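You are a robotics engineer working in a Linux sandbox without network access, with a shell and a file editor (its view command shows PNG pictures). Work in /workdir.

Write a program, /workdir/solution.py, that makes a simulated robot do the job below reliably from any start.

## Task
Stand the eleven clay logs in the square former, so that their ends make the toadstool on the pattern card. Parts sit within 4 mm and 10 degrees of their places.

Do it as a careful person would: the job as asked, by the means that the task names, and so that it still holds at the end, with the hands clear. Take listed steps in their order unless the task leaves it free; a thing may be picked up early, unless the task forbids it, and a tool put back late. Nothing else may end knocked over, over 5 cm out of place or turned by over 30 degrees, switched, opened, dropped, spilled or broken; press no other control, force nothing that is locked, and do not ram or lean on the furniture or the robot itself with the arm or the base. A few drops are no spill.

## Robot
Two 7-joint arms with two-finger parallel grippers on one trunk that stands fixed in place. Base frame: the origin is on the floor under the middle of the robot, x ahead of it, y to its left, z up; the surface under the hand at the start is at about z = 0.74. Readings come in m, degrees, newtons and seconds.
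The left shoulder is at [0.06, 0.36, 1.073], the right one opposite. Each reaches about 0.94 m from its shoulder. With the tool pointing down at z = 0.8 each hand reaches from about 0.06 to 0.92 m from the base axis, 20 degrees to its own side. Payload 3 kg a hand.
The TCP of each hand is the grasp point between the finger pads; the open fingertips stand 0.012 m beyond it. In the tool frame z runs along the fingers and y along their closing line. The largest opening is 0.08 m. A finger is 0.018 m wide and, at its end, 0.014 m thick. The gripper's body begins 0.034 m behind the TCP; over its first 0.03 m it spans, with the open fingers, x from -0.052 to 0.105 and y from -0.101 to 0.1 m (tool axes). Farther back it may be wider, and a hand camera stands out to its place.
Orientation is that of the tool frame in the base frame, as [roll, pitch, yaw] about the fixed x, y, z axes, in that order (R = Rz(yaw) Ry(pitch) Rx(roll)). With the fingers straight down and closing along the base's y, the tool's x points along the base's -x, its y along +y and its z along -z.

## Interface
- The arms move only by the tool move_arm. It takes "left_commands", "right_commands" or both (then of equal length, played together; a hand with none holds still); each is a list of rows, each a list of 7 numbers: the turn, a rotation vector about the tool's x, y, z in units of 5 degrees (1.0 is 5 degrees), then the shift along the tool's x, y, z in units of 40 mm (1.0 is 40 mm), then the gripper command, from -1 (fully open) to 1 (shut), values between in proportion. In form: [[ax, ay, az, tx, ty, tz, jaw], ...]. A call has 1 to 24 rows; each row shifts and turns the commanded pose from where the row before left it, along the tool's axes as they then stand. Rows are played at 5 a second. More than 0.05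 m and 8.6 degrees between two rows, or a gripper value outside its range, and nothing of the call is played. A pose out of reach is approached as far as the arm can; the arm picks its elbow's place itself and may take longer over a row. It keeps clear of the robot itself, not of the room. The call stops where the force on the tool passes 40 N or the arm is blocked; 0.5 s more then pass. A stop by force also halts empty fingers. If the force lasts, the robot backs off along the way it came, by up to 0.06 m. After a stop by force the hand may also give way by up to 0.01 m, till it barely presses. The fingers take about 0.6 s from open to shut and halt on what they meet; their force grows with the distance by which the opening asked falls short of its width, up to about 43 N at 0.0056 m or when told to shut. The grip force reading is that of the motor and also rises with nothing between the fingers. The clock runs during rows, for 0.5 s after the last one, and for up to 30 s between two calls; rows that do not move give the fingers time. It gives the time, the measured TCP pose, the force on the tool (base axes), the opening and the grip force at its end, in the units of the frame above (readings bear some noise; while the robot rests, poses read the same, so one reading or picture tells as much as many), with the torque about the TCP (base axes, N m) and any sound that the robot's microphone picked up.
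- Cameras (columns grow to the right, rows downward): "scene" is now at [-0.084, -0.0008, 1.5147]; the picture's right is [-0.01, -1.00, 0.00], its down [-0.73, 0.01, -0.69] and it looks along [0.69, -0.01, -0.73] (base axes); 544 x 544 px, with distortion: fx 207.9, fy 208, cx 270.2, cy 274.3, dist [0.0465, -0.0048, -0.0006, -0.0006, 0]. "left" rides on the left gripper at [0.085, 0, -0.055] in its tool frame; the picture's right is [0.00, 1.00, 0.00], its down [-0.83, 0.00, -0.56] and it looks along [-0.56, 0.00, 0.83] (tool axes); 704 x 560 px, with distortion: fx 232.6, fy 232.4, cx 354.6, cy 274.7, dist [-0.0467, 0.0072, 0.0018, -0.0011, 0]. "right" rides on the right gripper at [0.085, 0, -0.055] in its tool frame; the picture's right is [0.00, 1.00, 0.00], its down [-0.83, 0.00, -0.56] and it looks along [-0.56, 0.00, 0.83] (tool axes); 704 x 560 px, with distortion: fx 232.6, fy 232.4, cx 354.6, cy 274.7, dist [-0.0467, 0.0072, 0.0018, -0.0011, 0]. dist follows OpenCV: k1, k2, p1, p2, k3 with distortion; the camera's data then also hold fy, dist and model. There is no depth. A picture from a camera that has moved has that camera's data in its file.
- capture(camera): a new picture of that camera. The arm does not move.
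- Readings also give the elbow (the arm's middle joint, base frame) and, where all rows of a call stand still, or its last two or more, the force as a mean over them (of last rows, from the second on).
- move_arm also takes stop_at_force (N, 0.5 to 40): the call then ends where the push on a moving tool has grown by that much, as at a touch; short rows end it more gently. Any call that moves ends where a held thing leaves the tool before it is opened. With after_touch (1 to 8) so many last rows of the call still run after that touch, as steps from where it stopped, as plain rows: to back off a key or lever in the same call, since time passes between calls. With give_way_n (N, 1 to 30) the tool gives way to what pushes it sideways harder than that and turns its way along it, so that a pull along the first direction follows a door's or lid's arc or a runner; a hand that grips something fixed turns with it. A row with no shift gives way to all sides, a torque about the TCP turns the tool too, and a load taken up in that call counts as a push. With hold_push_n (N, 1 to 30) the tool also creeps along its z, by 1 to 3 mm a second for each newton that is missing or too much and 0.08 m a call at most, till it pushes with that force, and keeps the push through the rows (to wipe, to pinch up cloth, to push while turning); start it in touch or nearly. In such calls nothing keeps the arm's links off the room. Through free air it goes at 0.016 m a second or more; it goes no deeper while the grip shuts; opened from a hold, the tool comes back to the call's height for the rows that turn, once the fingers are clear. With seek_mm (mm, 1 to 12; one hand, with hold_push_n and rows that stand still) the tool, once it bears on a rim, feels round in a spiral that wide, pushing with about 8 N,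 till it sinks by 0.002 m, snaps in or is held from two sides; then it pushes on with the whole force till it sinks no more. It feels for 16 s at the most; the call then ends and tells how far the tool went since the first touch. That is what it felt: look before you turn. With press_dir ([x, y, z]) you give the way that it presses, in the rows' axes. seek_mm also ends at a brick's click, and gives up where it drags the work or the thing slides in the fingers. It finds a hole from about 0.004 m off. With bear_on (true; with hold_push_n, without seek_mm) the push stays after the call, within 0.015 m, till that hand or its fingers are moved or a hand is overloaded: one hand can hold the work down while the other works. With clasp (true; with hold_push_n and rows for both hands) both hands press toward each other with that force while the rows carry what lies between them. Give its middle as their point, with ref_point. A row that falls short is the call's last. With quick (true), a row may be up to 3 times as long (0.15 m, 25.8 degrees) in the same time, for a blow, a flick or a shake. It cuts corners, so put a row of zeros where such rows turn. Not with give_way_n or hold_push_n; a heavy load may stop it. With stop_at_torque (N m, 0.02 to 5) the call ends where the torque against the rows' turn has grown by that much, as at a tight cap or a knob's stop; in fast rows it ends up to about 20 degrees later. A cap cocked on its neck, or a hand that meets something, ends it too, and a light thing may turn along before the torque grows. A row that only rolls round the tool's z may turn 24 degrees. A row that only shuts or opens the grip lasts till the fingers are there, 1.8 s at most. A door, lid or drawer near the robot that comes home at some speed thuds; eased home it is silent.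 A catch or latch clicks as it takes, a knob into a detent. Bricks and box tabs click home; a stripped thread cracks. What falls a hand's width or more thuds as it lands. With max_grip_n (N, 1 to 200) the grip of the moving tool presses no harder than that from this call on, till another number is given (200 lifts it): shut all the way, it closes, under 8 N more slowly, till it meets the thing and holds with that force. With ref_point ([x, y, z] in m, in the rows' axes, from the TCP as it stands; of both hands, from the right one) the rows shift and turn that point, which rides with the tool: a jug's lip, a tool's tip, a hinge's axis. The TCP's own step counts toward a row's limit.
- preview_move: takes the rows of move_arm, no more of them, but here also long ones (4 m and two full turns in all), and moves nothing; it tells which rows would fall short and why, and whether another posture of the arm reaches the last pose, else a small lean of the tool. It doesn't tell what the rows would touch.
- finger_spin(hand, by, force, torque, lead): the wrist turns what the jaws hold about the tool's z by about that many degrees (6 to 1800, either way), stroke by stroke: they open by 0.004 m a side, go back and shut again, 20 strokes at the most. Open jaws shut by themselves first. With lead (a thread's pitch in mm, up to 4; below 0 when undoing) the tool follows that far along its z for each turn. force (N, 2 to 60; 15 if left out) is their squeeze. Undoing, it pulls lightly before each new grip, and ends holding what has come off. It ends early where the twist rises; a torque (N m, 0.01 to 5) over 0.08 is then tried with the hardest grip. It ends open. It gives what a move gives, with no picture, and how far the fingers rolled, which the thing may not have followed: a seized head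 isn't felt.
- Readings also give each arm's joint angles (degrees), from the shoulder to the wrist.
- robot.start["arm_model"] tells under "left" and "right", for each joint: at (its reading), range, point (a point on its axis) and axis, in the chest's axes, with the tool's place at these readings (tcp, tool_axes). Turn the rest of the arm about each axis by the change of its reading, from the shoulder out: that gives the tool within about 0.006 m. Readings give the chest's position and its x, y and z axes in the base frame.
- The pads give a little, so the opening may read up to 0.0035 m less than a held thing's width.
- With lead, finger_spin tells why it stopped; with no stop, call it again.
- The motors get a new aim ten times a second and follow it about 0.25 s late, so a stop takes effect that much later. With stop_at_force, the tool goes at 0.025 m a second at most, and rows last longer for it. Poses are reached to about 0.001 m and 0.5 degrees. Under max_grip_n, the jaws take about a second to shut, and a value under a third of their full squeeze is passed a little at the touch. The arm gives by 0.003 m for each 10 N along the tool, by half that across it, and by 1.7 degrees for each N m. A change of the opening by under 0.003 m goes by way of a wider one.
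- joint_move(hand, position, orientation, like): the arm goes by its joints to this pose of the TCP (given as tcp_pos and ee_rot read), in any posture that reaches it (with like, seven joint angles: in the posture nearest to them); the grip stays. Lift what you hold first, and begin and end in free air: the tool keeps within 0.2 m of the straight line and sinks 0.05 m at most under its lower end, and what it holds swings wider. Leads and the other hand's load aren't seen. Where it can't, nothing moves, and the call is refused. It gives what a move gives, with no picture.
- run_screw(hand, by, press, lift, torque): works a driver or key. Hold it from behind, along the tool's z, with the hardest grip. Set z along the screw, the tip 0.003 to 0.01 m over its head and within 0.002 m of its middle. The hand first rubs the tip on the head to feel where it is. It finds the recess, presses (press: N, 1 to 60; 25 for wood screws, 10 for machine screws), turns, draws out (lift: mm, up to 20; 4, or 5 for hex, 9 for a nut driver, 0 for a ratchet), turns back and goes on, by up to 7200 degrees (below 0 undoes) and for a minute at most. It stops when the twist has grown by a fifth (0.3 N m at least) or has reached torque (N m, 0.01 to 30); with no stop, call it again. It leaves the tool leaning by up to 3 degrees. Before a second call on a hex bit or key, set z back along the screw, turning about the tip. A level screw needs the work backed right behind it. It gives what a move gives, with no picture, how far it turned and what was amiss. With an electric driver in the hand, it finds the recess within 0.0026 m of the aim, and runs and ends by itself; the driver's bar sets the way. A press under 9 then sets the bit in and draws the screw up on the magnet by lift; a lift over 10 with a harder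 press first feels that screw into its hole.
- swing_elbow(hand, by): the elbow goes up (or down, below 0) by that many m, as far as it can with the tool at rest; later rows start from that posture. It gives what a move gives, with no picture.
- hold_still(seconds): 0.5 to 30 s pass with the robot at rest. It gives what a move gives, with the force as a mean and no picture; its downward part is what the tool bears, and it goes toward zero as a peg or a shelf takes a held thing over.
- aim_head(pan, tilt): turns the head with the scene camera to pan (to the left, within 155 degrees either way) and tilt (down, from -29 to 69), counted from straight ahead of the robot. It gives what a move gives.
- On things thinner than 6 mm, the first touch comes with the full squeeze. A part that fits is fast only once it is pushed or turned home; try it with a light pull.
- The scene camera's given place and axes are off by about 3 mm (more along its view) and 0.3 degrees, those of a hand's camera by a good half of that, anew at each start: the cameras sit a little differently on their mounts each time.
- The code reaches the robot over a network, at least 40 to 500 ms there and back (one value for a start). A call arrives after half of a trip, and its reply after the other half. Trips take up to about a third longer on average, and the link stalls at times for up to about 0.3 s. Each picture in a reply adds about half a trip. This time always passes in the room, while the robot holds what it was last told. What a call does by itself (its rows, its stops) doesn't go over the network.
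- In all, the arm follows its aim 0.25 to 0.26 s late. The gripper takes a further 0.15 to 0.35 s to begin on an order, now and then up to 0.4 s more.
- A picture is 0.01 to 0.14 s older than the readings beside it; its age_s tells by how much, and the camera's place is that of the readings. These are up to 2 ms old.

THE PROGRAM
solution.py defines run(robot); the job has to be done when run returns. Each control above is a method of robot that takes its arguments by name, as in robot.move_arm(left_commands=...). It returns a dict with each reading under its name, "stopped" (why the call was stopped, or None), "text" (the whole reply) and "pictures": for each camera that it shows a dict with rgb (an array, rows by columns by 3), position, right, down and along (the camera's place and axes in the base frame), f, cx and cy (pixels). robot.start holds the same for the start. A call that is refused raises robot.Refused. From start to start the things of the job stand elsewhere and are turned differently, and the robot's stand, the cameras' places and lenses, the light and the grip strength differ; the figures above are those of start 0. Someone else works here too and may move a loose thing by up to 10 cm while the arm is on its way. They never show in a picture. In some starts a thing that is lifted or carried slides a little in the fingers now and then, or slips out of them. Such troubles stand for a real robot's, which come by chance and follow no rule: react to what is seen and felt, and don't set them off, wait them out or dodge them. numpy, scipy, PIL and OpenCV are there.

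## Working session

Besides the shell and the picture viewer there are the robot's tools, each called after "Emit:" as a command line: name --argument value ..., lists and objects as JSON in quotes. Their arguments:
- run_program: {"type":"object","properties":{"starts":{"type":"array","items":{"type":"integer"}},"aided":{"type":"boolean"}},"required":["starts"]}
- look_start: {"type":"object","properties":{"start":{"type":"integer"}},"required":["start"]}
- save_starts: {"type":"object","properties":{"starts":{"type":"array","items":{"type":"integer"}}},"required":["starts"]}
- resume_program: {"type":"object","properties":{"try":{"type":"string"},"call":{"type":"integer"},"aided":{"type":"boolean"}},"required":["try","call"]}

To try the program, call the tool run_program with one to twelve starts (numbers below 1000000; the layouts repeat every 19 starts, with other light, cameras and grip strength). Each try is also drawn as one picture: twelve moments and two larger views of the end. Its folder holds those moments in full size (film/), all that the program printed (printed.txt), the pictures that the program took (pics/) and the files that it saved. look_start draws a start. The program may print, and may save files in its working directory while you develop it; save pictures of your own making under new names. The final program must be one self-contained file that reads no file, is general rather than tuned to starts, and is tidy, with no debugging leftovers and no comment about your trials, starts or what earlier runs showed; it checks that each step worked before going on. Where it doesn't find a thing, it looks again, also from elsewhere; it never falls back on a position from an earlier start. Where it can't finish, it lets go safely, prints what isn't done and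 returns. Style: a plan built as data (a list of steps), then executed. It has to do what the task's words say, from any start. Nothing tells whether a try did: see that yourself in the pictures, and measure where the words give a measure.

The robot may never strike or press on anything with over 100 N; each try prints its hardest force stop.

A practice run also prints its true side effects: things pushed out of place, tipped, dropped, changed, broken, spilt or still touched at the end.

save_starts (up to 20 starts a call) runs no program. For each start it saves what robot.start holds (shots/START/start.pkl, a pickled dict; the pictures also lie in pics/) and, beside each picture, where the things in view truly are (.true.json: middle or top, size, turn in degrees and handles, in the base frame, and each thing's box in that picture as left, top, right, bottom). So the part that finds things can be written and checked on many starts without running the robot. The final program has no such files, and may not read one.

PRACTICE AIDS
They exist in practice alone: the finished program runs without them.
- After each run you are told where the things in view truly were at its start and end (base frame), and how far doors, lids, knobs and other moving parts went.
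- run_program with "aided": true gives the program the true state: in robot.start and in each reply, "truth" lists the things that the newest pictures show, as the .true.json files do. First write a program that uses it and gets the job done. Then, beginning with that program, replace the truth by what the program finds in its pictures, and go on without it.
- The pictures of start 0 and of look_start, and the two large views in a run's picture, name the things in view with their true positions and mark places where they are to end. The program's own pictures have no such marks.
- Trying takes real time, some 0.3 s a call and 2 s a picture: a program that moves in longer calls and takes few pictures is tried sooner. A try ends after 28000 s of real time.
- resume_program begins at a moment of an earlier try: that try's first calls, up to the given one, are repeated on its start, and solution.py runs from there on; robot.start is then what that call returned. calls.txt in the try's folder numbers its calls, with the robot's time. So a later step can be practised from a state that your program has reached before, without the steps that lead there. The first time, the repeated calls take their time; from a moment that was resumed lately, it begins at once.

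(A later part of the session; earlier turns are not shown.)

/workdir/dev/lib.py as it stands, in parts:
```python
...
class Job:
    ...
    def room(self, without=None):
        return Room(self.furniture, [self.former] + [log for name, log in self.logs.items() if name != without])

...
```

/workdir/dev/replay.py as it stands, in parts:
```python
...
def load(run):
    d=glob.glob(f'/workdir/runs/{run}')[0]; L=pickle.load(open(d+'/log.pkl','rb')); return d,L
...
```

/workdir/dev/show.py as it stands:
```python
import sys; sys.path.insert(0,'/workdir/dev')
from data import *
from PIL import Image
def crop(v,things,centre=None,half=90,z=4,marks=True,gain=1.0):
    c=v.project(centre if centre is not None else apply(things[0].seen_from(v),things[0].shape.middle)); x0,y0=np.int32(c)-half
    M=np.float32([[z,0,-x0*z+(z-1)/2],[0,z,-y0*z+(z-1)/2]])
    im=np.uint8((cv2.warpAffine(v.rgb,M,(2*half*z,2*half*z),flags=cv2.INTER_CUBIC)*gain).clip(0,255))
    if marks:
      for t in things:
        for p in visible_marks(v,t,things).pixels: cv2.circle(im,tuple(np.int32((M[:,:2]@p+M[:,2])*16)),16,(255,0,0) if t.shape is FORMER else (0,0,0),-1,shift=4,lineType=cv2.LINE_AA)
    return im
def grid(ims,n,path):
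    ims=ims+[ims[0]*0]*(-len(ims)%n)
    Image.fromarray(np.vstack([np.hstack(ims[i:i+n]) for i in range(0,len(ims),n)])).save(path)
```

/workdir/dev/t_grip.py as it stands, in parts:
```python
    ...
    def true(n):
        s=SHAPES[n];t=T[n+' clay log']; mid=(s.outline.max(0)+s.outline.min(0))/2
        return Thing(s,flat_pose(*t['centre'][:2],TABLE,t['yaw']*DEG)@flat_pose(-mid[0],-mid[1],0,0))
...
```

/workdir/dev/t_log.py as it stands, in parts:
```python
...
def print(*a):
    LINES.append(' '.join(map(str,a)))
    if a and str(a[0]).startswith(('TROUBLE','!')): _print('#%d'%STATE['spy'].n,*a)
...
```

```bash
cd /workdir && cat src/50_arm.py src/60_plan.py
```

```text
# ---------------------------------------------------------------- the arms

MAX_OPENING, FINGERTIP = 80 * MM, 12 * MM
WRIST_BACK, WRIST_ASIDE, FOREARM_KINK = 0.207, 0.088, 12 * DEG


def tool_pose(position, heading=0.0, pitch=0.0):
    """Fingers down. At heading 0 the camera is on the robot's side and looks ahead; pitch swings the fingers ahead."""
    return pose_of(turn(UP * heading) @ np.diag([-1.0, 1.0, -1.0]) @ turn((0, -pitch, 0)), position)


def raised(pose, by):
    return shifted(pose, UP * by)


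class Arm:
    def __init__(self, robot, hand):
        self.robot, self.hand, self.side = robot, hand, 1 if hand == "left" else -1
        model = robot.start["arm_model"][hand]
        self.shoulder, elbow, wrist = np.array(model["point"])[[0, 3, 4]] + robot.start["chest position"]
        self.upper, self.fore = np.linalg.norm(elbow - self.shoulder), np.linalg.norm(wrist - elbow)
        self.bend_range, self.roll_range = np.radians(model["range"][5:])
        self.read(robot.start)
        self.aim, self.asked_opening = self.pose, MAX_OPENING
        self.mount = Mount(inverse(self.pose) @ camera_pose(robot.start["pictures"][hand]))

    def read(self, reply):
        def value(name):
            return reply[f"{self.hand}_{name}"]
        self.pose = pose_of(Rotation.from_euler("xyz", value("ee_rot"), degrees=True).as_matrix(), value("tcp_pos"))
        self.opening, self.stopped = value("grip_width"), reply["stopped"]

    def strain(self, pose):
        """How awkward the pose is for this arm: 0 if easy, infinite if out of reach."""
        x, y, z = (pose[:3, 3] - self.shoulder) @ pose[:3, :3] - (0, 0, WRIST_BACK)
        aside = math.hypot(x, y) - WRIST_ASIDE
        span, longest = math.hypot(aside, z), self.upper + self.fore
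        roll = abs(wrap(-self.side * math.atan2(y, -x) - self.roll_range.mean())) - np.ptp(self.roll_range) / 2
        across = -self.side * pose[1, 3]
        if not 0.25 < span < longest - 5 * MM or roll > 8 * DEG or across > 0.25:
            return math.inf
        fold = math.acos((self.fore ** 2 + span ** 2 - self.upper ** 2) / (2 * self.fore * span))
        if math.atan2(aside, z) - fold - FOREARM_KINK < self.bend_range[0] + 6 * DEG:
            return math.inf
        return max(span - longest + 0.035, 0) / 0.015 + max(roll + 20 * DEG, 0) / (12 * DEG) + max(across, 0) / 0.15

    def heading(self, pose):
        """The hand's heading, counted so that turning from one to another never passes the wrist's stop."""
        x, y, _ = pose[:3, 3] - WRIST_BACK * pose[:3, 2] - self.shoulder
        middle = math.atan2(y, x) + self.side * self.roll_range.mean()
        return middle + wrap(math.atan2(-pose[0, 1], pose[1, 1]) - middle)

    def course(self, start, poses, step):
        """Poses one row apart, along straight lines from the start through the given ones."""
        course = [start]
        for end in poses:
            start = course[-1]
            swing = self.heading(end) - self.heading(start)
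            swing = wrap(swing) if abs(wrap(swing)) < 15 * DEG else swing
            shift, tip = difference(start, pose_of(turn(-UP * swing) @ end[:3, :3], end[:3, 3]))
            count = math.ceil(max(np.linalg.norm(shift) / step, math.hypot(swing, np.linalg.norm(tip)) / (8 * DEG)) - 1e-6)
            course += [pose_of(turn(UP * swing * share) @ turn(tip * share) @ start[:3, :3], start[:3, 3] + shift * share)
                       for share in np.arange(1, count + 1) / max(count, 1)]
        return course

    def row(self, shift=np.zeros(3), rotation=np.zeros(3)):
        jaw = np.clip(1 - 2 * self.asked_opening / MAX_OPENING, -1, 1)
        return [float(value) for value in (*(rotation / (5 * DEG)), *(shift / (40 * MM)), jaw)]

    def play(self, rows, **options):
        for first in range(0, len(rows), 24):
            self.read(self.robot.move_arm(**{f"{self.hand}_commands": rows[first:first + 24]}, **options))
            if self.stopped:
                break

    def move(self, *poses, step=40 * MM, rest=0, **options):
        """Go through the poses, then rest for so many rows. Tells whether the last pose was reached."""
        course = self.course(self.aim, poses, step)
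        rows = [self.row(*difference(np.eye(4), inverse(a) @ b)) for a, b in zip(course, course[1:])]
        self.play(rows + [self.row()] * rest or [self.row()], **options)
        shift, rotation = difference(self.pose, poses[-1])
        reached = not self.stopped and np.linalg.norm(shift) < 8 * MM and np.linalg.norm(rotation) < 3 * DEG
        self.aim = poses[-1] if reached else self.pose
        return reached

    def settle(self, pose, within, tries=2, **options):
        """Take up the little by which the joints fall short of the pose."""
        for _ in range(tries):
            shift, rotation = difference(self.pose, pose)
            if np.linalg.norm(shift) + np.linalg.norm(rotation) * 20 * MM < within:
                break
            self.aim = self.pose
            if not self.move(pose, rest=1, **options):
                return False
        return True

    def set_opening(self, opening, **options):
        self.asked_opening = opening
        self.play([self.row()], **options)

    def look(self):
        picture = self.robot.capture(camera=self.hand)["pictures"][self.hand]
        return View(picture, self.pose, self.mount, self.opening)


# ---------------------------------------------------------------- choosing grips and ways

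GRIP_DEPTH = 7 * MM
LOG_TOPS = FLOOR + LOG_HEIGHT
CARRY = TABLE + LOG_TOPS + LOG_HEIGHT + FINGERTIP + 6 * MM
HOVER = 25 * MM
PITCHES = np.radians([0, -7, 7, -14, 14, -22, -30, -38])
RELAY_COST = 9


def hand_boxes(opening):
    """The hand as boxes in the tool frame: their low and their high corners."""
    half = opening / MM / 2
    fingers = np.array([[(-9, half, -4), (9, half + 15, 12)], [(-10, half + 3, -14), (10, half + 23, -4)],
                        [(-11, half + 6, -34), (11, half + 31, -14)]])
    body = [[(-35, -102, -110), (35, 102, -34)], [(-53, -30, -110), (107, 30, -34)], [(-70, -70, -300), (70, 70, -110)]]
    return np.sort(np.concatenate([fingers, fingers * (1, -1, 1), body]), axis=1) * MM


def furniture(card, block):
    """Points on the tall things: the card with its stand, the pin block with its pins, and the card behind that."""
    across, up = np.meshgrid(np.linspace(-0.5, 0.5, 36) * CARD_WIDTH, np.linspace(0, CARD_LENGTH, 26))
    face = on_card(across.ravel(), up.ravel())
    sides = face[np.abs(face[:, 1]) > CARD_WIDTH / 2 - 1 * MM]
    stand = np.vstack([face] + [sides + (back, 0, 0) for back in np.arange(0.015, 0.19, 0.015)])
    clouds = [apply(card.pose, stand)]
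    if block:
        pins = stacked(band(square(1) * (0.056, 0.008), -1 * MM, 1, 8 * MM), *np.linspace(0, PIN_HEIGHT, 11))
        aside = np.sign(block.pose[1, 3] - card.pose[1, 3]) * (CARD_WIDTH / 2 - 0.07)
        clouds += [apply(block.pose, np.vstack([BLOCK.skin, pins])), face + (card.pose[0, 3], block.pose[1, 3] + aside, TABLE)]
    return np.vstack(clouds)


class Room:
    """What a hand has to keep clear of, as points, each with a berth of its own."""

    def __init__(self, fixed, things):
        self.points = np.vstack([fixed] + [apply(thing.pose, thing.shape.skin) for thing in things])
        self.berths = np.where(np.arange(len(self.points)) < len(fixed), 5 * MM, 0)

    def clearance(self, pose, opening):
        boxes = hand_boxes(opening)
        middles, halves = boxes.mean(1), np.ptp(boxes, axis=1) / 2
        near = np.linalg.norm(self.points - apply(pose, -0.1 * UP), axis=1) < 0.22
        gaps = (np.abs(apply(inverse(pose), self.points[near])[:, None] - middles) - halves).max(2).min(1)
        lowest = (apply(pose, middles)[:, 2] - halves @ np.abs(pose[2, :3])).min()
        return min((gaps - self.berths[near]).min(initial=1), lowest - TABLE + 3 * MM)


@dataclass(eq=False)
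class Hold:
    """A way for an arm to hold a log: the tool's pose in the log's frame, and the width between the pads."""
    arm: Arm
    tool: np.ndarray
    width: float
    cost: float
    firm: bool
    opening: float = 0.0


def pinch(outline, angle, point):
    """The middle and the width of the part of an outline that pads closing along this angle take between them."""
    axis = np.array([math.cos(angle), math.sin(angle)])
    ring = np.linspace(outline, np.roll(outline, -1, 0), 200).reshape(-1, 2) - point
    along = ring[np.abs(ring @ (-axis[1], axis[0])) < 8.7 * MM] @ axis
    return point + axis * (along.max() + along.min()) / 2, np.ptp(along)


def upright_holds(shape, arms):
    """The flat grips on a standing log, and a less sure one across its two farthest corners."""
    grips = [(angle * DEG, np.array(point) * MM - shape.home, rank * 1.5, True)
             for rank, (angle, *point) in enumerate(GRIPS[shape.name])]
    a, b = max(itertools.combinations(shape.outline, 2), key=lambda pair: np.linalg.norm(pair[0] - pair[1]))
    grips.append((math.atan2(*(b - a)[::-1]), (a + b) / 2, 4, False))
    holds = []
    for angle, point, cost, firm in grips:
        point, width = pinch(shape.outline, angle, point)
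        for arm, heading, pitch in itertools.product(arms, (angle - 90 * DEG, angle + 90 * DEG), PITCHES):
            tool = tool_pose((*point, LOG_HEIGHT - GRIP_DEPTH), heading, pitch) @ pose_of(position=-UP * FINGERTIP)
            holds.append(Hold(arm, tool, width, cost + abs(pitch) / (8 * DEG), firm))
    return holds


def cost_at(hold, log_pose, room):
    """What it costs to use the hold on a log at this pose, and the opening that the fingers have room for there."""
    tool = log_pose @ hold.tool
    strain = max(hold.arm.strain(raised(tool, by)) for by in (0, 70 * MM))
    if strain < math.inf:
        for cost, gap, margin in ((0, 7 * MM, 4 * MM), (0.7, 4 * MM, 2.5 * MM), (2.5, 2.5 * MM, 1.2 * MM)):
            opening = min(hold.width + 2 * gap, MAX_OPENING)
            if room.clearance(tool, opening) > margin:
                return strain + cost, opening
    return math.inf, 0.0


def cheapest(costs):
    """The cheapest of (cost, option) pairs, or an infinite cost and None."""
    return min((pair for pair in costs if pair[0] < math.inf), key=lambda pair: pair[0], default=(math.inf, None))


def free_way(arm, goal, opening, room):
    """Poses that lead to the goal: up, across and down, by a detour towards the robot where that is needed."""
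    def over(pose, height, pull):
        inward = unit(np.array([0.4, 0.12 * arm.side, pose[2, 3]]) - pose[:3, 3])
        return shifted(raised(pose, max(height - pose[2, 3], 0)), inward * pull)

    def risk(way):
        return sum((arm.strain(pose) == math.inf) + 100 * max(3 * MM - room.clearance(pose, opening), 0) / MM
                   for pose in arm.course(way[0], way[1:-1], 25 * MM)[1:-1])

    ways = []
    for height, pull in ((CARRY, 0), (CARRY, 0.04), (CARRY, 0.09), (CARRY + 0.04, 0.09), (CARRY + 0.09, 0.16)):
        way = [over(arm.aim, CARRY, 0), over(arm.aim, height, pull), over(goal, height, pull), over(goal, CARRY, 0), goal]
        ways.append((risk(way), way))
        if ways[-1][0] == 0:
            break
    return cheapest(ways)[1]
```

```bash
cd /workdir && cat src/70_job.py; cat dev/build.sh dev/t_log.py
```

```text
# ---------------------------------------------------------------- the job

SQUEEZE = 20
FOUND = 0.45

# Where the right hand looks from (x, y, z, heading, pitch); the left hand mirrors it. Later rounds look from elsewhere.
LOOKOUTS = [
    [(0.52, -0.33, 1.0, 0, 0), (0.58, -0.19, 0.94, -40, -15), (0.64, -0.10, 0.93, 60, -20), (0.56, -0.08, 0.96, 5, 10)],
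    [(0.46, -0.25, 0.97, -30, -20), (0.44, -0.08, 0.96, 30, -20), (0.62, -0.02, 0.96, -20, -10), (0.64, -0.24, 0.97, 15, -15)],
]
PARKED = (0.42, -0.48, 1.02, 0, 0)


class Trouble(Exception):
    """A step did not work, and is to be planned again from what is known now."""


class Job:
    def __init__(self, robot):
        self.arms = [Arm(robot, hand) for hand in HANDS]
        self.holds = {name: upright_holds(shape, self.arms) for name, shape in SHAPES.items()}
        self.card = self.furniture = self.former = self.held = self.busy = None
        self.logs = {}

    # What is known

    def home(self, name, offset=(0, 0), height=FLOOR):
        return self.former.pose @ flat_pose(*(SHAPES[name].home + offset), height, 0)

    def in_former(self, log):
        return np.abs(apply(inverse(self.former.pose), log.pose[:3, 3])[:2]).max() < INNER

    def is_home(self, name):
        if name not in self.logs:
            return False
        shift, rotation = difference(self.home(name), self.logs[name].pose)
        return np.linalg.norm(shift) < 3.2 * MM and np.linalg.norm(rotation) < 8 * DEG

    def things(self):
        return [thing for thing in (self.former, self.held, *self.logs.values()) if thing]

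    def room(self, without=None):
        return Room(self.furniture, [self.former] + [log for name, log in self.logs.items() if name != without])

    def before_card(self, points):
        behind, aside = np.moveaxis((points - self.card.pose[:2, 3]) @ self.card.pose[:2, :2], -1, 0)
        return behind < np.where(np.abs(aside) < CARD_WIDTH / 2, 0, 0.1)

    # Moving

    def go_to(self, arm, x, y, z, heading, pitch):
        goal = tool_pose((x, -arm.side * y, z), -arm.side * heading * DEG, pitch * DEG)
        return arm.move(*(free_way(arm, goal, arm.asked_opening, self.room()) if self.former else [goal]), rest=3)

    def use(self, arm):
        """Only one arm is over the table at a time."""
        for other in self.arms:
            if other is not arm and self.busy in (other, None):
                self.go_to(other, *PARKED)
        self.busy = arm

    def travel(self, arm, goal):
        self.use(arm)
        if not arm.move(*free_way(arm, goal, arm.asked_opening, self.room()), rest=3):
            raise Trouble(f"the {arm.hand} hand did not arrive ({arm.stopped})")

    # Looking

    def look_around(self, lookouts):
        views = []
        for arm in sorted(self.arms, key=lambda arm: arm is not self.busy):
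            self.use(arm)
            arm.asked_opening = MAX_OPENING
            for lookout in lookouts:
                self.go_to(arm, *lookout)
                views.append(arm.look())
        return views

    def survey(self):
        views = self.look_around(LOOKOUTS[0])
        evidence = Evidence(views, WORKSPACE, 4 * MM)
        self.card = Thing(CARD, evidence.search(card_probes(), angles(13, 2, -12))[0][1][0])
        block = Thing(BLOCK, evidence.search(block_probes(), angles(180, 10))[0][1][0])
        self.former = Thing(FORMER, evidence.search(former_probes(), angles(90, 7.5), 1, self.before_card)[0][1][0])
        fit([self.card, block, self.former], views, (), (12, 8, 5, 3))
        self.furniture = furniture(self.card, block)
        fit([self.former], views, (), (5, 3, 1.5), calibrate=True)
        for names in (["yellow", "brown", "cream", "dark green", "light green"], list(SHAPES)):
            self.logs = find_logs(names, views, [self.former], allowed=self.before_card)
            fit(self.things(), views, (), (6, 4, 2.5, 1.5), calibrate=True)

    def check_former(self, view):
        """Measure the former again; the logs in it go along."""
        before = self.former.pose
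        trial = Thing(FORMER, before)
        fit([trial], [view], self.things(), (7, 4, 2.5, 1.5))
        if trial.score < 0.35:
            around = before[:2, 3] + np.array([(-0.2, -0.2), (0.2, 0.2)])
            pose = Evidence([view], around, 3 * MM).search(former_probes(), angles(90, 6), 1, self.before_card)[0][1][0]
            trial.pose = flat_pose(*pose[:3, 3], yaw_of(before) + wrap(yaw_of(pose) - yaw_of(before), math.pi / 2))
            fit([trial], [view], self.things(), (14, 8, 4, 2.5, 1.5))
            if trial.score < 0.35:
                raise Trouble("the former is not where it was")
        for log in self.logs.values():
            if self.in_former(log):
                log.pose = trial.pose @ inverse(before) @ log.pose
        self.former = trial
        return np.linalg.norm(difference(before, trial.pose)[0])

    def check_log(self, name, view):
        """Measure a standing log again, and make sure that no other turn of it fits the picture better."""
        log = self.logs[name]
        starts = [log.pose @ flat_pose(0, 0, 0, yaw) for yaw in angles(360, 30)]
        found = best_fit(log.shape, starts, [view], self.things())
        if found.score < FOUND:
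            around = log.pose[:2, 3] + np.array([(-0.17, -0.17), (0.17, 0.17)])
            del self.logs[name]
            self.logs.update(find_logs([name], [view], self.things(), around, self.before_card))
            raise Trouble(f"the {name} log is not where it was")
        self.logs[name] = found

    # Planning

    def picks(self, name):
        room = self.room(without=name)
        return [(cost, replace(hold, opening=opening))
                for hold in self.holds[name] for cost, opening in [cost_at(hold, self.logs[name].pose, room)]]

    def placings(self, name):
        room = Room(self.furniture, [self.former])
        return [cost_at(hold, self.home(name, height=FLOOR + 8 * MM), room)[0] + 15 * (not hold.firm) for hold in self.holds[name]]

    def route(self, picks, placings):
        """The cost of the best way into the former, the hold to pick with, and the hold to change to on the way."""
        direct = cheapest((cost + placing + hold.cost, hold) for (cost, hold), placing in zip(picks, placings))
        first = cheapest((cost + hold.cost, hold) for cost, hold in picks)
        second = cheapest((placing + hold.cost, hold) for (_, hold), placing in zip(picks, placings))
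        relayed = RELAY_COST + first[0] + second[0]
        return (*direct, None) if direct[0] <= relayed else (relayed, first[1], second[1])

    def choose_turn(self):
        """The former is square, so the picture may face any of its sides: take the one that suits the arms."""
        picks, start, options = {name: self.picks(name) for name in self.logs}, self.former.pose, []
        for yaw in angles(360, 90):
            self.former.pose = start @ flat_pose(0, 0, 0, yaw)
            cost = sum(min(self.route(picks[name], self.placings(name))[0], 60) for name in picks)
            options.append((cost - 3 * self.former.pose[0, 1], self.former.pose))
        self.former.pose = cheapest(options)[1]

    def relay_spot(self, name, first, second):
        """A free place among the logs where one hold can put the log down and the other can take it up."""
        room, start = self.room(without=name), self.logs[name].pose
        spots = [(x, y) for x in np.arange(0.46, 0.73, 0.025) for y in self.former.pose[1, 3] / 2 + np.arange(-0.15, 0.16, 0.025)
                 if np.linalg.norm(room.points[:, :2] - (x, y), axis=1).min() > 0.055]
        poses = [flat_pose(*spot, TABLE, yaw) for spot in spots for yaw in angles(360, 30)]
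        poses.sort(key=lambda pose: first.arm.strain(pose @ first.tool) + second.arm.strain(pose @ second.tool)
                   + 5 * np.linalg.norm(pose[:3, 3] - start[:3, 3]) + 0.2 * np.linalg.norm(difference(start, pose)[1]))
        for pose in poses:
            if cost_at(first, pose, room)[0] + cost_at(second, pose, room)[0] < 2:
                return pose
        raise Trouble("there is no free place to change grip")

    # Handling

    def pick(self, name, hold):
        arm, expected = hold.arm, self.logs[name].pose
        self.use(arm)
        arm.asked_opening = hold.opening
        self.travel(arm, raised(expected @ hold.tool, HOVER))
        self.check_log(name, arm.look())
        log = self.logs[name]
        shift, rotation = difference(expected, log.pose)
        if np.linalg.norm(shift) > 2.5 * MM or np.linalg.norm(rotation) > 6 * DEG:
            raise Trouble(f"the {name} log stands otherwise than was thought")
        tool = log.pose @ hold.tool
        arm.aim = arm.pose
        if not (arm.move(raised(tool, 12 * MM), tool, rest=1, stop_at_force=5) and arm.settle(tool, 1 * MM, stop_at_force=5)):
            arm.move(raised(arm.aim, HOVER))
            raise Trouble(f"the fingers met something at the {name} log")
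        slip = difference(hold.tool, inverse(log.pose) @ arm.pose)[0] @ hold.tool[:3, :3]
        arm.set_opening(0, max_grip_n=SQUEEZE)
        if abs(arm.opening - hold.width + 0.7 * MM) > 2.5 * MM:
            arm.set_opening(hold.opening)
            arm.move(raised(arm.aim, HOVER))
            raise Trouble(f"the {name} log is not as wide in the fingers as it should be")
        self.held = Thing(log.shape, shifted(inverse(hold.tool), -slip * (1, 0, 1)), held=True)
        del self.logs[name]

    def check_held(self, view):
        """Measure the log in the fingers, where it may have slid down."""
        trials = [self.held.moved(shifted(self.held.pose, -view.tool[2, :3] * slide * MM)) for slide in (0, 2, 4, 6)]
        for trial in trials:
            fit([trial], [view], self.things(), (4, 2.5, 1.5), IN_FINGERS)
        best = max(trials, key=lambda trial: trial.score)
        if best.score < FOUND:
            raise Trouble("the log has moved in the fingers")
        self.held = best

    def let_go(self, arm, resting):
        """Open the fingers a little, lift the hand off the log, and see how it stands."""
        name = self.held.shape.name
        arm.set_opening(min(arm.opening + 7 * MM, MAX_OPENING))
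        self.logs[name], self.held = Thing(SHAPES[name], resting), None
        arm.move(raised(arm.aim, 20 * MM))
        arm.asked_opening = MAX_OPENING
        arm.move(raised(arm.aim, 15 * MM), rest=4)
        return arm.look()

    def put_down(self, arm, spot):
        name = self.held.shape.name
        self.travel(arm, raised(spot, LOG_TOPS) @ inverse(self.held.pose))
        self.check_held(arm.look())
        tool = spot @ inverse(self.held.pose)
        arm.move(raised(tool, 4 * MM), stop_at_force=4) and arm.move(raised(tool, -2 * MM), step=1 * MM, stop_at_force=2)
        self.check_log(name, self.let_go(arm, spot))

    def set_in(self, arm):
        """Lower the held log past its neighbours' tops well clear of them, slide it inward, and lower it past the rim."""
        shape = self.held.shape
        outward = unit(shape.home - SHAPES["brown"].home) * 5 * MM
        corners = shape.outline + shape.home
        off_walls = (-1.3 * MM + INNER - corners.max(0)).clip(max=0) + (1.3 * MM - INNER - corners.min(0)).clip(min=0)

        def tool(offset, height):
            return self.home(shape.name, offset, height) @ inverse(self.held.pose)

        def look():
            view = arm.look()
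            self.check_held(view)
            return self.check_former(view)

        self.travel(arm, tool(outward, LOG_TOPS + 8 * MM))
        if look() > 3 * MM:
            self.travel(arm, tool(outward, LOG_TOPS + 8 * MM))
            look()
        arm.aim = arm.pose
        if not arm.move(tool(outward, LOG_TOPS + 3 * MM), tool(outward, RIM + 4 * MM), tool(off_walls, RIM + 4 * MM),
                        step=3 * MM, rest=3, stop_at_force=3):
            raise Trouble(f"the {shape.name} log met something above the rim")
        look()
        arm.settle(tool(off_walls, RIM + 3 * MM), 0.5 * MM, 3, stop_at_force=3)
        room = self.room()
        height = next(height for height in np.arange(FLOOR - 0.5 * MM, LOG_TOPS, 0.5 * MM)
                      if min(room.clearance(tool((0, 0), height), arm.opening + gap) for gap in (0, 7 * MM)) > 1 * MM)
        if not arm.move(raised(arm.aim, -7 * MM), step=1.2 * MM, stop_at_force=3):
            raise Trouble(f"the {shape.name} log caught on the rim")
        arm.move(tool((0, 0), RIM - 10 * MM), tool((0, 0), height), step=2 * MM, rest=1, stop_at_force=3)
        view = self.let_go(arm, self.home(shape.name))
        self.check_former(view)
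        fit([log for log in self.logs.values() if self.in_former(log)], [view], self.things(), (6, 4, 2.5, 1.5))

    def place(self, name):
        _, hold, then = self.route(self.picks(name), self.placings(name))
        if not hold:
            raise Trouble(f"no grip reaches the {name} log")
        if then:
            spot = self.relay_spot(name, hold, then)
            self.pick(name, hold)
            self.put_down(hold.arm, spot)
            raise Trouble("relayed")
        self.pick(name, hold)
        self.set_in(hold.arm)


ORDER = ["brown", "large red", "cream", "small red", "medium red", "small blue", "large blue",
         "dark green", "light green", "yellow", "curved blue"]


def run(robot):
    job = Job(robot)
    job.survey()
    job.choose_turn()
    for name in ORDER:
        for attempt in range(4):
            try:
                job.place(name)
                break
            except Trouble as trouble:
                print("TROUBLE", trouble)
                if job.held or name not in job.logs:
                    return
    job.go_to(job.busy, *PARKED)
#!/bin/bash
cd /workdir; cat src/*.py > dev/lib.py
if [ -n "$1" ]; then cat dev/lib.py $1 > solution.py; else cp dev/lib.py solution.py; fi

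# ------------- development logging
import pickle, time, traceback, sys
LOG=[]; STATE={}; LINES=[]; _print=print
def print(*a):
    LINES.append(' '.join(map(str,a)))
    if a and str(a[0]).startswith(('TROUBLE','!')): _print('#%d'%STATE['spy'].n,*a)
def _true(t):
    if 'former' in t['name']: return flat_pose(*t['centre'][:2],TABLE,t['yaw']*DEG)
    s=SHAPES[t['name'][:-9]]; mid=(s.outline.max(0)+s.outline.min(0))/2
    return flat_pose(*t['centre'][:2],t['centre'][2]-0.02,t['yaw']*DEG)@flat_pose(-mid[0],-mid[1],0,0)
def _d(a,b,per=360):
    s,r=difference(a,b); s=s@a[:3,:3]; r=r@a[:3,:3]; r[2]=wrap(r[2],per*DEG)
    return '(%.1f %.1f %.1f|%.1f %.1f %.1f)'%(*(s*1e3),*(r/DEG))
class Spy:
    def __init__(s,robot): s.r=robot; s.start=robot.start; s.Refused=robot.Refused; s.n=0; s.truth={}
    def move_arm(s,**k):
        s.n+=1; r=s.r.move_arm(**k); h='left' if 'left_commands' in k else 'right'
        LOG.append(('move',s.n,h,r[h+'_tcp_pos'],r[h+'_ee_rot'],r[h+'_grip_width'],r[h+'_wrist_force'],r[h+'_torque'],r['stopped'],r['time']))
        if r['stopped'] or 'sound' in r['text'] or 'thud' in r['text']: print('   #%d'%s.n,'STOP',str(r['stopped']).replace('the force on the tool changed by as much as was asked; the commanded pose now lies on the row\'s line, as far along as the tool got','touch'),r[h+'_tcp_pos'],r[h+'_wrist_force'],[l for l in r['text'].split('\n') if 'sound' in l or 'thud' in l])
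        return r
    def capture(s,**k):
        s.n+=1; r=s.r.capture(**k); s.truth={t['name'].replace(' clay log',''):t for t in r.get('truth',[])}; return r
    def __getattr__(s,k):
        def f(**kw): s.n+=1; return getattr(s.r,k)(**kw)
        return f
def _wrap(cls,name,after=None,before=None):
    f=getattr(cls,name)
    def g(self,*a,**k):
        if before: before(self,*a,**k)
        r=f(self,*a,**k)
        if after: after(self,r,*a,**k)
        return r
    setattr(cls,name,g)
def _cmp(name,pose,per=360):
    t=STATE['spy'].truth.get(name)
    return _d(_true(t),pose,per)+(' tilt%d'%t['tilt'] if t['tilt'] else '') if t else ''
def _look(arm,view):
    job=STATE['job']; spy=STATE['spy']
    LOG.append(('look',spy.n,arm.hand,arm.pose,arm.opening,arm.mount.pose,arm.mount.stated,spy.truth,job.former and job.former.pose,job.held and (job.held.shape.name,job.held.pose),{n:l.pose for n,l in job.logs.items()},sys._getframe(2).f_code.co_name))
_wrap(Arm,'look',_look)
_wrap(Job,'__init__',lambda job,r,*a: STATE.update(job=job))
_wrap(Job,'survey',lambda job,r,*a,**k: print('#%d survey'%STATE['spy'].n,[np.round(a.mount.pose[:3,3]*1e3,1).tolist() for a in job.arms],job.former and round(job.former.score,2),{n:round(l.score,2) for n,l in job.logs.items() if l.score<0.7},len(job.logs)))
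_wrap(Job,'pick',before=lambda job,name,hold: print('#%d pick'%STATE['spy'].n,name,hold.arm.hand,'firm' if hold.firm else 'rough','pitch %.0f'%math.degrees(math.asin(hold.tool[2,0])),'w %.1f'%(hold.width*1e3)),after=lambda job,r,name,hold: print('   width %.1f'%(hold.arm.opening*1e3),_d(inverse(hold.tool),job.held.pose)))
_wrap(Job,'check_log',lambda job,r,name,view: print('   #%d log %.2f'%(STATE['spy'].n,job.logs[name].score),_cmp(name,job.logs[name].pose)))
def _held0(job,view,*a): STATE['h0']=job.held.pose
_wrap(Job,'check_held',lambda job,r,view,*a: print('   #%d held %.2f'%(STATE['spy'].n,job.held.score),'change',_d(STATE['h0'],job.held.pose),'err',_cmp(job.held.shape.name,view.tool@job.held.pose),'at',_d(job.home(job.held.shape.name),view.tool@job.held.pose)),_held0)
_wrap(Job,'check_former',lambda job,r,view: print('      former %.2f moved %.1f'%(job.former.score,r*1e3),_cmp('square cane former',job.former.pose,90)))
def _after_set(job,r,arm):
    print('   #%d in:'%STATE['spy'].n,*['%s %.2f%s'%(n[:7],l.score,_d(job.home(n),l.pose)) for n,l in list(job.logs.items())[-1:]])
    T=STATE['spy'].truth
    print('      true:',*['%s %s%s'%(n[:7],_d(job.home(n),_true(T[n])).replace('.0','').replace(' 0 0','').replace('|0 0',''),'T%d'%T[n]['tilt'] if T[n]['tilt'] else '') for n,l in job.logs.items() if job.in_former(l) and n in T])
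_wrap(Job,'set_in',_after_set)
_run=run
def run(robot):
    spy=STATE['spy']=Spy(robot)
    try: _run(spy)
    except Exception: traceback.print_exc(file=sys.stdout)
    finally:
        try:
            job=STATE['job']
            if job.held or len(job.logs)<11: job.busy.asked_opening=job.busy.opening; job.busy.move(raised(job.busy.aim,0.05)); job.busy.look()
        except Exception: pass
        pickle.dump(LOG,open('log.pkl','wb')); open('log.txt','w').write('\n'.join(LINES)+'\n')
```

View /workdir/start0/pics/000_scene.png

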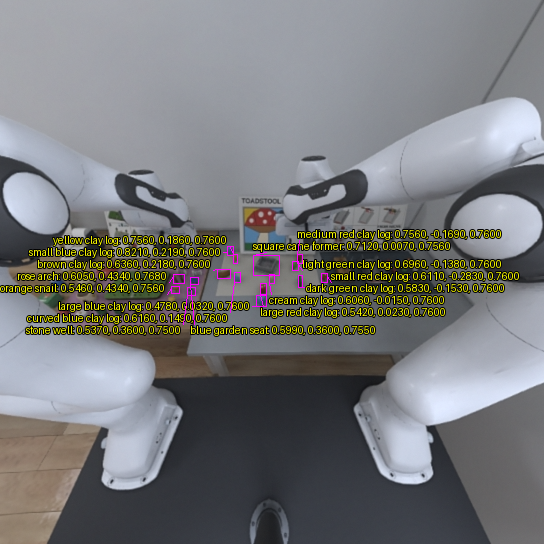

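```bash
cd /workdir && ls runs/014_start44 runs/014_start44/pics | head -30; cat dev/final.py dev/moved.py dev/replay.py dev/data.py; python3 - <<'E'
import json
t=json.load(open('/workdir/shots/0/pics/000_scene.true.json'))
for x in (t if isinstance(t,list) else t['things']): print({k:v for k,v in x.items() if k!='box'})
E
```

```text
runs/014_start44:
calls.txt
film
film.png
log.pkl
log.txt
pics
printed.txt
solution.py

runs/014_start44/pics:
000_left.json
000_left.png
000_right.json
000_right.png
000_scene.json
000_scene.png
004_left.json
004_left.png
006_left.json
006_left.png
009_left.json
009_left.png
011_left.json
011_left.png
015_right.json
015_right.png
017_right.json
017_right.png
020_right.json
import sys; sys.path.insert(0,'/workdir/dev')
from replay import *
def errs(T):
    F=tpose(T['square cane former']); best=None
    for k in range(4):
        G=F@flat_pose(0,0,0,k*math.pi/2); E={n:dd(G@flat_pose(*SHAPES[n].home,FLOOR,0),tpose(T[n])) for n in SHAPES if n in T}
        c=sum(min(np.linalg.norm(e[:3]),20) for e in E.values())
        if best is None or c<best[0]: best=(c,E)
    return best[1]
if __name__=='__main__':
  A=[]
  for pat in sys.argv[1:]:
   for d in sorted(glob.glob(f'/workdir/runs/{pat}*')):
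    if not os.path.exists(d+'/log.pkl'): continue
    L=pickle.load(open(d+'/log.pkl','rb')); T={}; slides=[]; prev=None
    for e in L:
        if e[0]!='look': continue
        T.update(e[7])
        if e[9] and e[9][0] in e[7] and (prev is None or prev!=e[9][0]):
            s=(e[3]@e[9][1])[2,3]-tpose(e[7][e[9][0]])[2,3]
            if s>0.002: slides.append('%d:%s %.1f'%(e[1],e[9][0],s*1e3))
        prev=e[9] and e[9][0]
    if not T: continue
    E=errs(T); w=sorted(E,key=lambda n:-np.linalg.norm(E[n][:3]))[:2]; r=max(E,key=lambda n:abs(E[n][5]))
    print(d.split('/')[-1],len(E),*['%s %.1f'%(n,np.linalg.norm(E[n][:3])) for n in w],'|',r,'%.0f deg'%E[r][5],'slides',slides)
    if len(E)==11 and np.linalg.norm(E[w[0]][:3])<8: A.append([E[n] for n in SHAPES])
  A=np.array(A)
  if len(A)>6:
    for i,n in enumerate(SHAPES): print('%12s'%n,A[:,i][:,[0,1,5]].mean(0),A[:,i][:,[0,1,5]].std(0),'max %.1f'%np.linalg.norm(A[:,i,:2],axis=1).max())
import sys; sys.path.insert(0,'/workdir/dev')
from replay import *
for d in sorted(glob.glob(f'/workdir/runs/{sys.argv[1]}*')):
    if not os.path.exists(d+'/log.pkl'): continue
    L=pickle.load(open(d+'/log.pkl','rb')); last={}; held=None; out=[]; was=set()
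    for e in L:
        if e[0]!='look': continue
        if e[9]: was.add(e[9][0])
        for n,t in e[7].items():
            if (n in SHAPES or 'former' in n) and n in last and n not in was and np.linalg.norm(np.subtract(t['centre'],last[n][1]['centre']))>0.006: out.append((n,last[n][0],e[1],last[n][1]['centre'],t['centre'],last[n][1]['yaw'],t['yaw']))
            last[n]=(e[1],t)
    print(d[-7:],out)
import sys,json,os; sys.path.insert(0,'/workdir/dev')
from show import *
import functools
@functools.cache
def load(run):
    d=glob.glob(f'/workdir/runs/{run}')[0]; L=pickle.load(open(d+'/log.pkl','rb')); return d,L
def look(run,n):
    d,L=load(run); e=[e for e in L if e[0]=='look' and e[1]==n][0]
    return mk(d,e)
def mk(d,e):
    _,n,hand,pose,opening,mount,stated,truth,former,held,logs,tag=e
    files=[f[:-4] for f in sorted(glob.glob(d+'/pics/*.png')) if '/000_' not in f and 'scene' not in f]; f=files[[q[1] for q in load(d.split('/')[-1])[1] if q[0]=='look'].index(n)]; pic=json.load(open(f+'.json')); pic['rgb']=np.array(Image.open(f+'.png').convert('RGB'))
    m=Mount(stated); m.pose=mount
    v=View(pic,pose,m,opening); v.truth=truth; v.tag=tag; v.n=n
    v.former=None if former is None else Thing(FORMER,former); v.held=held and Thing(SHAPES[held[0]],held[1],True); v.logs={n:Thing(SHAPES[n],p) for n,p in logs.items()}
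    v.things=[t for t in (v.former,v.held,*v.logs.values()) if t]
    return v
def full(v,things=(),z=2,gain=1.2):
    im=np.uint8((cv2.resize(v.rgb,None,fx=z,fy=z,interpolation=cv2.INTER_CUBIC)*gain).clip(0,255))
    for t in things:
        for p in visible_marks(v,t,things).pixels: cv2.circle(im,tuple(np.int32(((p+.5)*z-.5)*16)),12,(255,0,255),-1,shift=4,lineType=cv2.LINE_AA)
    return im[:int(470*z)]
def tpose(t):
    if 'former' in t['name']: return flat_pose(*t['centre'][:2],TABLE,t['yaw']*DEG)
    s=SHAPES[t['name'][:-9]]; mid=(s.outline.max(0)+s.outline.min(0))/2
    return flat_pose(*t['centre'][:2],t['centre'][2]-0.02,t['yaw']*DEG)@flat_pose(-mid[0],-mid[1],0,0)
def dd(a,b,per=360):
    s,r=difference(a,b); s=s@a[:3,:3]; r=r@a[:3,:3]; r[2]=wrap(r[2],per*DEG)
    return np.r_[s*1e3,r/DEG]
def looks(pat,keep=lambda e:True):
    for d in sorted(glob.glob(f'/workdir/runs/{pat}')):
        if not os.path.exists(d+'/log.pkl'): continue
        d,L=load(d.split('/')[-1])
        for e in L:
            if e[0]=='look' and keep(e): v=mk(d,e); v.run=d.split('/')[-1]; yield v
np.set_printoptions(precision=2,suppress=True,linewidth=200)
import sys,pickle,glob; sys.path.insert(0,'/workdir/dev')
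from lib import *
np.set_printoptions(suppress=True,linewidth=200)
FILES=sorted(glob.glob('/workdir/runs/00[78]*/views.pkl'),key=lambda f:int(f.split('start')[1].split('/')[0]))
def true_thing(t):
    if 'former' in t['name']: return Thing(FORMER,flat_pose(*t['centre'][:2],TABLE,t['yaw']*DEG))
    s=SHAPES[t['name'][:-9]]; mid=(s.outline.max(0)+s.outline.min(0))/2
    return Thing(s,flat_pose(*t['centre'][:2],TABLE,t['yaw']*DEG)@flat_pose(-mid[0],-mid[1],0,0))
def survey(i):
    D=[d for d in pickle.load(open(FILES[i],'rb')) if d[0]=='survey']
    M={d[1]:Mount(d[5]) for d in D}
    V=[View(d[2],d[4],M[d[1]],d[3]) for d in D]
    T={t['name']:t for d in D for t in d[6]}
    return V,T,{n.replace(' clay log',''):true_thing(t) for n,t in T.items() if 'log' in n or 'former' in n}
{'name': 'square cane former', 'centre': [0.712, 0.007, 0.756], 'size': [0.11, 0.11, 0.032], 'yaw': 70.0, 'tilt': 0, 'foot_top_z': [0.74, 0.772]}
{'name': 'dark green clay log', 'centre': [0.583, -0.153, 0.76], 'size': [0.047, 0.012, 0.04], 'yaw': -179.0, 'tilt': 0, 'foot_top_z': [0.74, 0.78]}
{'name': 'light green clay log', 'centre': [0.696, -0.138, 0.76], 'size': [0.032, 0.012, 0.04], 'yaw': -43.0, 'tilt': 0, 'foot_top_z': [0.74, 0.78]}
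{'name': 'small blue clay log', 'centre': [0.821, 0.219, 0.76], 'size': [0.026, 0.029, 0.04], 'yaw': 35.0, 'tilt': 0, 'foot_top_z': [0.74, 0.78]}
{'name': 'cream clay log', 'centre': [0.606, -0.015, 0.76], 'size': [0.021, 0.017, 0.04], 'yaw': 57.0, 'tilt': 0, 'foot_top_z': [0.74, 0.78]}
{'name': 'large blue clay log', 'centre': [0.478, 0.032, 0.76], 'size': [0.029, 0.029, 0.04], 'yaw': -125.0, 'tilt': 0, 'foot_top_z': [0.74, 0.78]}
{'name': 'brown clay log', 'centre': [0.636, 0.218, 0.76], 'size': [0.064, 0.011, 0.04], 'yaw': -69.0, 'tilt': 0, 'foot_top_z': [0.74, 0.78]}
{'name': 'small red clay log', 'centre': [0.611, -0.283, 0.76], 'size': [0.02, 0.022, 0.04], 'yaw': 115.0, 'tilt': 0, 'foot_top_z': [0.74, 0.78]}
{'name': 'large red clay log', 'centre': [0.542, 0.023, 0.76], 'size': [0.037, 0.028, 0.04], 'yaw': -4.0, 'tilt': 0, 'foot_top_z': [0.74, 0.78]}
{'name': 'medium red clay log', 'centre': [0.756, -0.169, 0.76], 'size': [0.028, 0.023, 0.04], 'yaw': -27.0, 'tilt': 0, 'foot_top_z': [0.74, 0.78]}
{'name': 'yellow clay log', 'centre': [0.756, 0.186, 0.76], 'size': [0.025, 0.025, 0.04], 'yaw': 151.0, 'tilt': 0, 'foot_top_z': [0.74, 0.78]}
{'name': 'curved blue clay log', 'centre': [0.616, 0.149, 0.76], 'size': [0.025, 0.025, 0.04], 'yaw': 79.0, 'tilt': 0, 'foot_top_z': [0.74, 0.78]}
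{'name': 'rose arch', 'centre': [0.605, 0.434, 0.768], 'size': [0.04, 0.012, 0.056], 'yaw': -82.0, 'tilt': 0, 'foot_top_z': [0.74, 0.796]}
{'name': 'blue garden seat', 'centre': [0.599, 0.36, 0.755], 'size': [0.036, 0.016, 0.03], 'yaw': -102.0, 'tilt': 0, 'foot_top_z': [0.74, 0.77]}
{'name': 'orange snail', 'centre': [0.546, 0.434, 0.756], 'size': [0.034, 0.012, 0.032], 'yaw': -70.0, 'tilt': 0, 'foot_top_z': [0.74, 0.772]}
{'name': 'stone well', 'centre': [0.537, 0.36, 0.75], 'size': [0.029, 0.029, 0.02], 'yaw': -90.0, 'tilt': 0, 'foot_top_z': [0.74, 0.76]}
```

```bash
cd /workdir && python3 - <<'E'
from PIL import Image
import glob
f=sorted(glob.glob('runs/014_start44/pics/0*_left.png'))[1:5]+sorted(glob.glob('runs/014_start44/pics/0*_right.png'))[1:5]
ims=[Image.open(f[i]).convert('RGB').crop((0,0,704,470)) for i in (0,3,4,7)]
W=Image.new('RGB',(1408,940))
for i,im in enumerate(ims): W.paste(im,((i%2)*704,(i//2)*470))
W.save('v/room.png')
E
export OMP_NUM_THREADS=1; python3 dev/final.py 011 012 013 014; python3 dev/moved.py 01; cat dev/show.py
```

```text
011_start12 11 dark green 1.7 medium red 1.7 | small blue 2 deg slides []
012_start38 11 curved blue 189.5 yellow 149.7 | yellow 171 deg slides ['42:large red 5.4', '171:light green 3.3']
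012_start39 11 large blue 1.6 light green 1.5 | light green 3 deg slides []
012_start40 11 medium red 2.5 large blue 2.0 | yellow -1 deg slides []
012_start41 11 medium red 2.4 light green 1.7 | small red -2 deg slides []
012_start42 11 medium red 2.2 yellow 2.1 | yellow 3 deg slides []
012_start43 11 dark green 1.7 medium red 1.3 | small blue 1 deg slides []
013_start47 11 medium red 4.3 large red 2.8 | yellow -2 deg slides ['205:yellow 3.0']
013_start52 11 small red 1.7 medium red 1.6 | light green 2 deg slides []
013_start55 11 dark green 2.1 small blue 1.9 | yellow -1 deg slides []
014_start44 11 large blue 400.3 medium red 2.7 | large blue 154 deg slides ['143:dark green 4.2']
014_start45 11 medium red 1.5 curved blue 0.9 | large red 1 deg slides []
014_start46 11 dark green 334.8 light green 235.0 | dark green -160 deg slides ['99:medium red 2.9']
014_start48 11 large blue 282.7 yellow 248.2 | yellow -175 deg slides []
014_start49 11 curved blue 2.3 light green 1.7 | curved blue -1 deg slides []
014_start50 11 yellow 1.9 small red 1.8 | yellow -1 deg slides ['149:dark green 3.2', '166:light green 5.5']
      yellow [ 0.54 -0.38  0.08] [0.76 0.87 1.38] max 2.1
 curved blue [-0.3  -0.25 -0.42] [0.6  0.78 0.64] max 2.3
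   large red [-0.3  -0.78 -0.  ] [0.71 0.55 0.58] max 2.8
   small red [ 0.34 -0.9  -0.5 ] [0.43 0.71 0.65] max 2.1
  medium red [-1.22 -1.3  -0.08] [0.65 0.84 0.64] max 4.3
       brown [ 0.18 -0.7  -0.08] [0.49 0.64 0.64] max 2.3
  small blue [-0.48  0.15  0.58] [0.42 0.7  0.76] max 1.9
       cream [-0.6  -0.07 -0.17] [0.52 0.72 0.37] max 1.9
  large blue [ 0.12 -0.03 -0.25] [0.6  0.88 0.72] max 2.0
  dark green [-0.71  0.7  -0.17] [0.32 0.65 0.69] max 2.1
 light green [-0.65 -0.11  0.5 ] [0.66 0.56 1.19] max 1.7
start12 []
start12 []
start38 []
start39 []
start40 []
start41 []
start42 []
start43 []
start47 []
start52 []
start55 [('large blue', 130, 133, [0.784, -0.149, 0.76], [0.831, -0.186, 0.76], -130.0, -126.0)]
start44 [('large blue', 132, 135, [0.762, -0.359, 0.76], [0.849, -0.358, 0.76], -47.0, -47.0)]
start45 []
start46 [('small blue', 110, 113, [0.652, -0.061, 0.76], [0.714, -0.127, 0.76], 129.0, 132.0)]
start48 []
start49 []
start50 []
import sys; sys.path.insert(0,'/workdir/dev')
from data import *
from PIL import Image
def crop(v,things,centre=None,half=90,z=4,marks=True,gain=1.0):
    c=v.project(centre if centre is not None else apply(things[0].seen_from(v),things[0].shape.middle)); x0,y0=np.int32(c)-half
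    M=np.float32([[z,0,-x0*z+(z-1)/2],[0,z,-y0*z+(z-1)/2]])
    im=np.uint8((cv2.warpAffine(v.rgb,M,(2*half*z,2*half*z),flags=cv2.INTER_CUBIC)*gain).clip(0,255))
    if marks:
      for t in things:
        for p in visible_marks(v,t,things).pixels: cv2.circle(im,tuple(np.int32((M[:,:2]@p+M[:,2])*16)),16,(255,0,0) if t.shape is FORMER else (0,0,0),-1,shift=4,lineType=cv2.LINE_AA)
    return im
def grid(ims,n,path):
    ims=ims+[ims[0]*0]*(-len(ims)%n)
    Image.fromarray(np.vstack([np.hstack(ims[i:i+n]) for i in range(0,len(ims),n)])).save(path)
```

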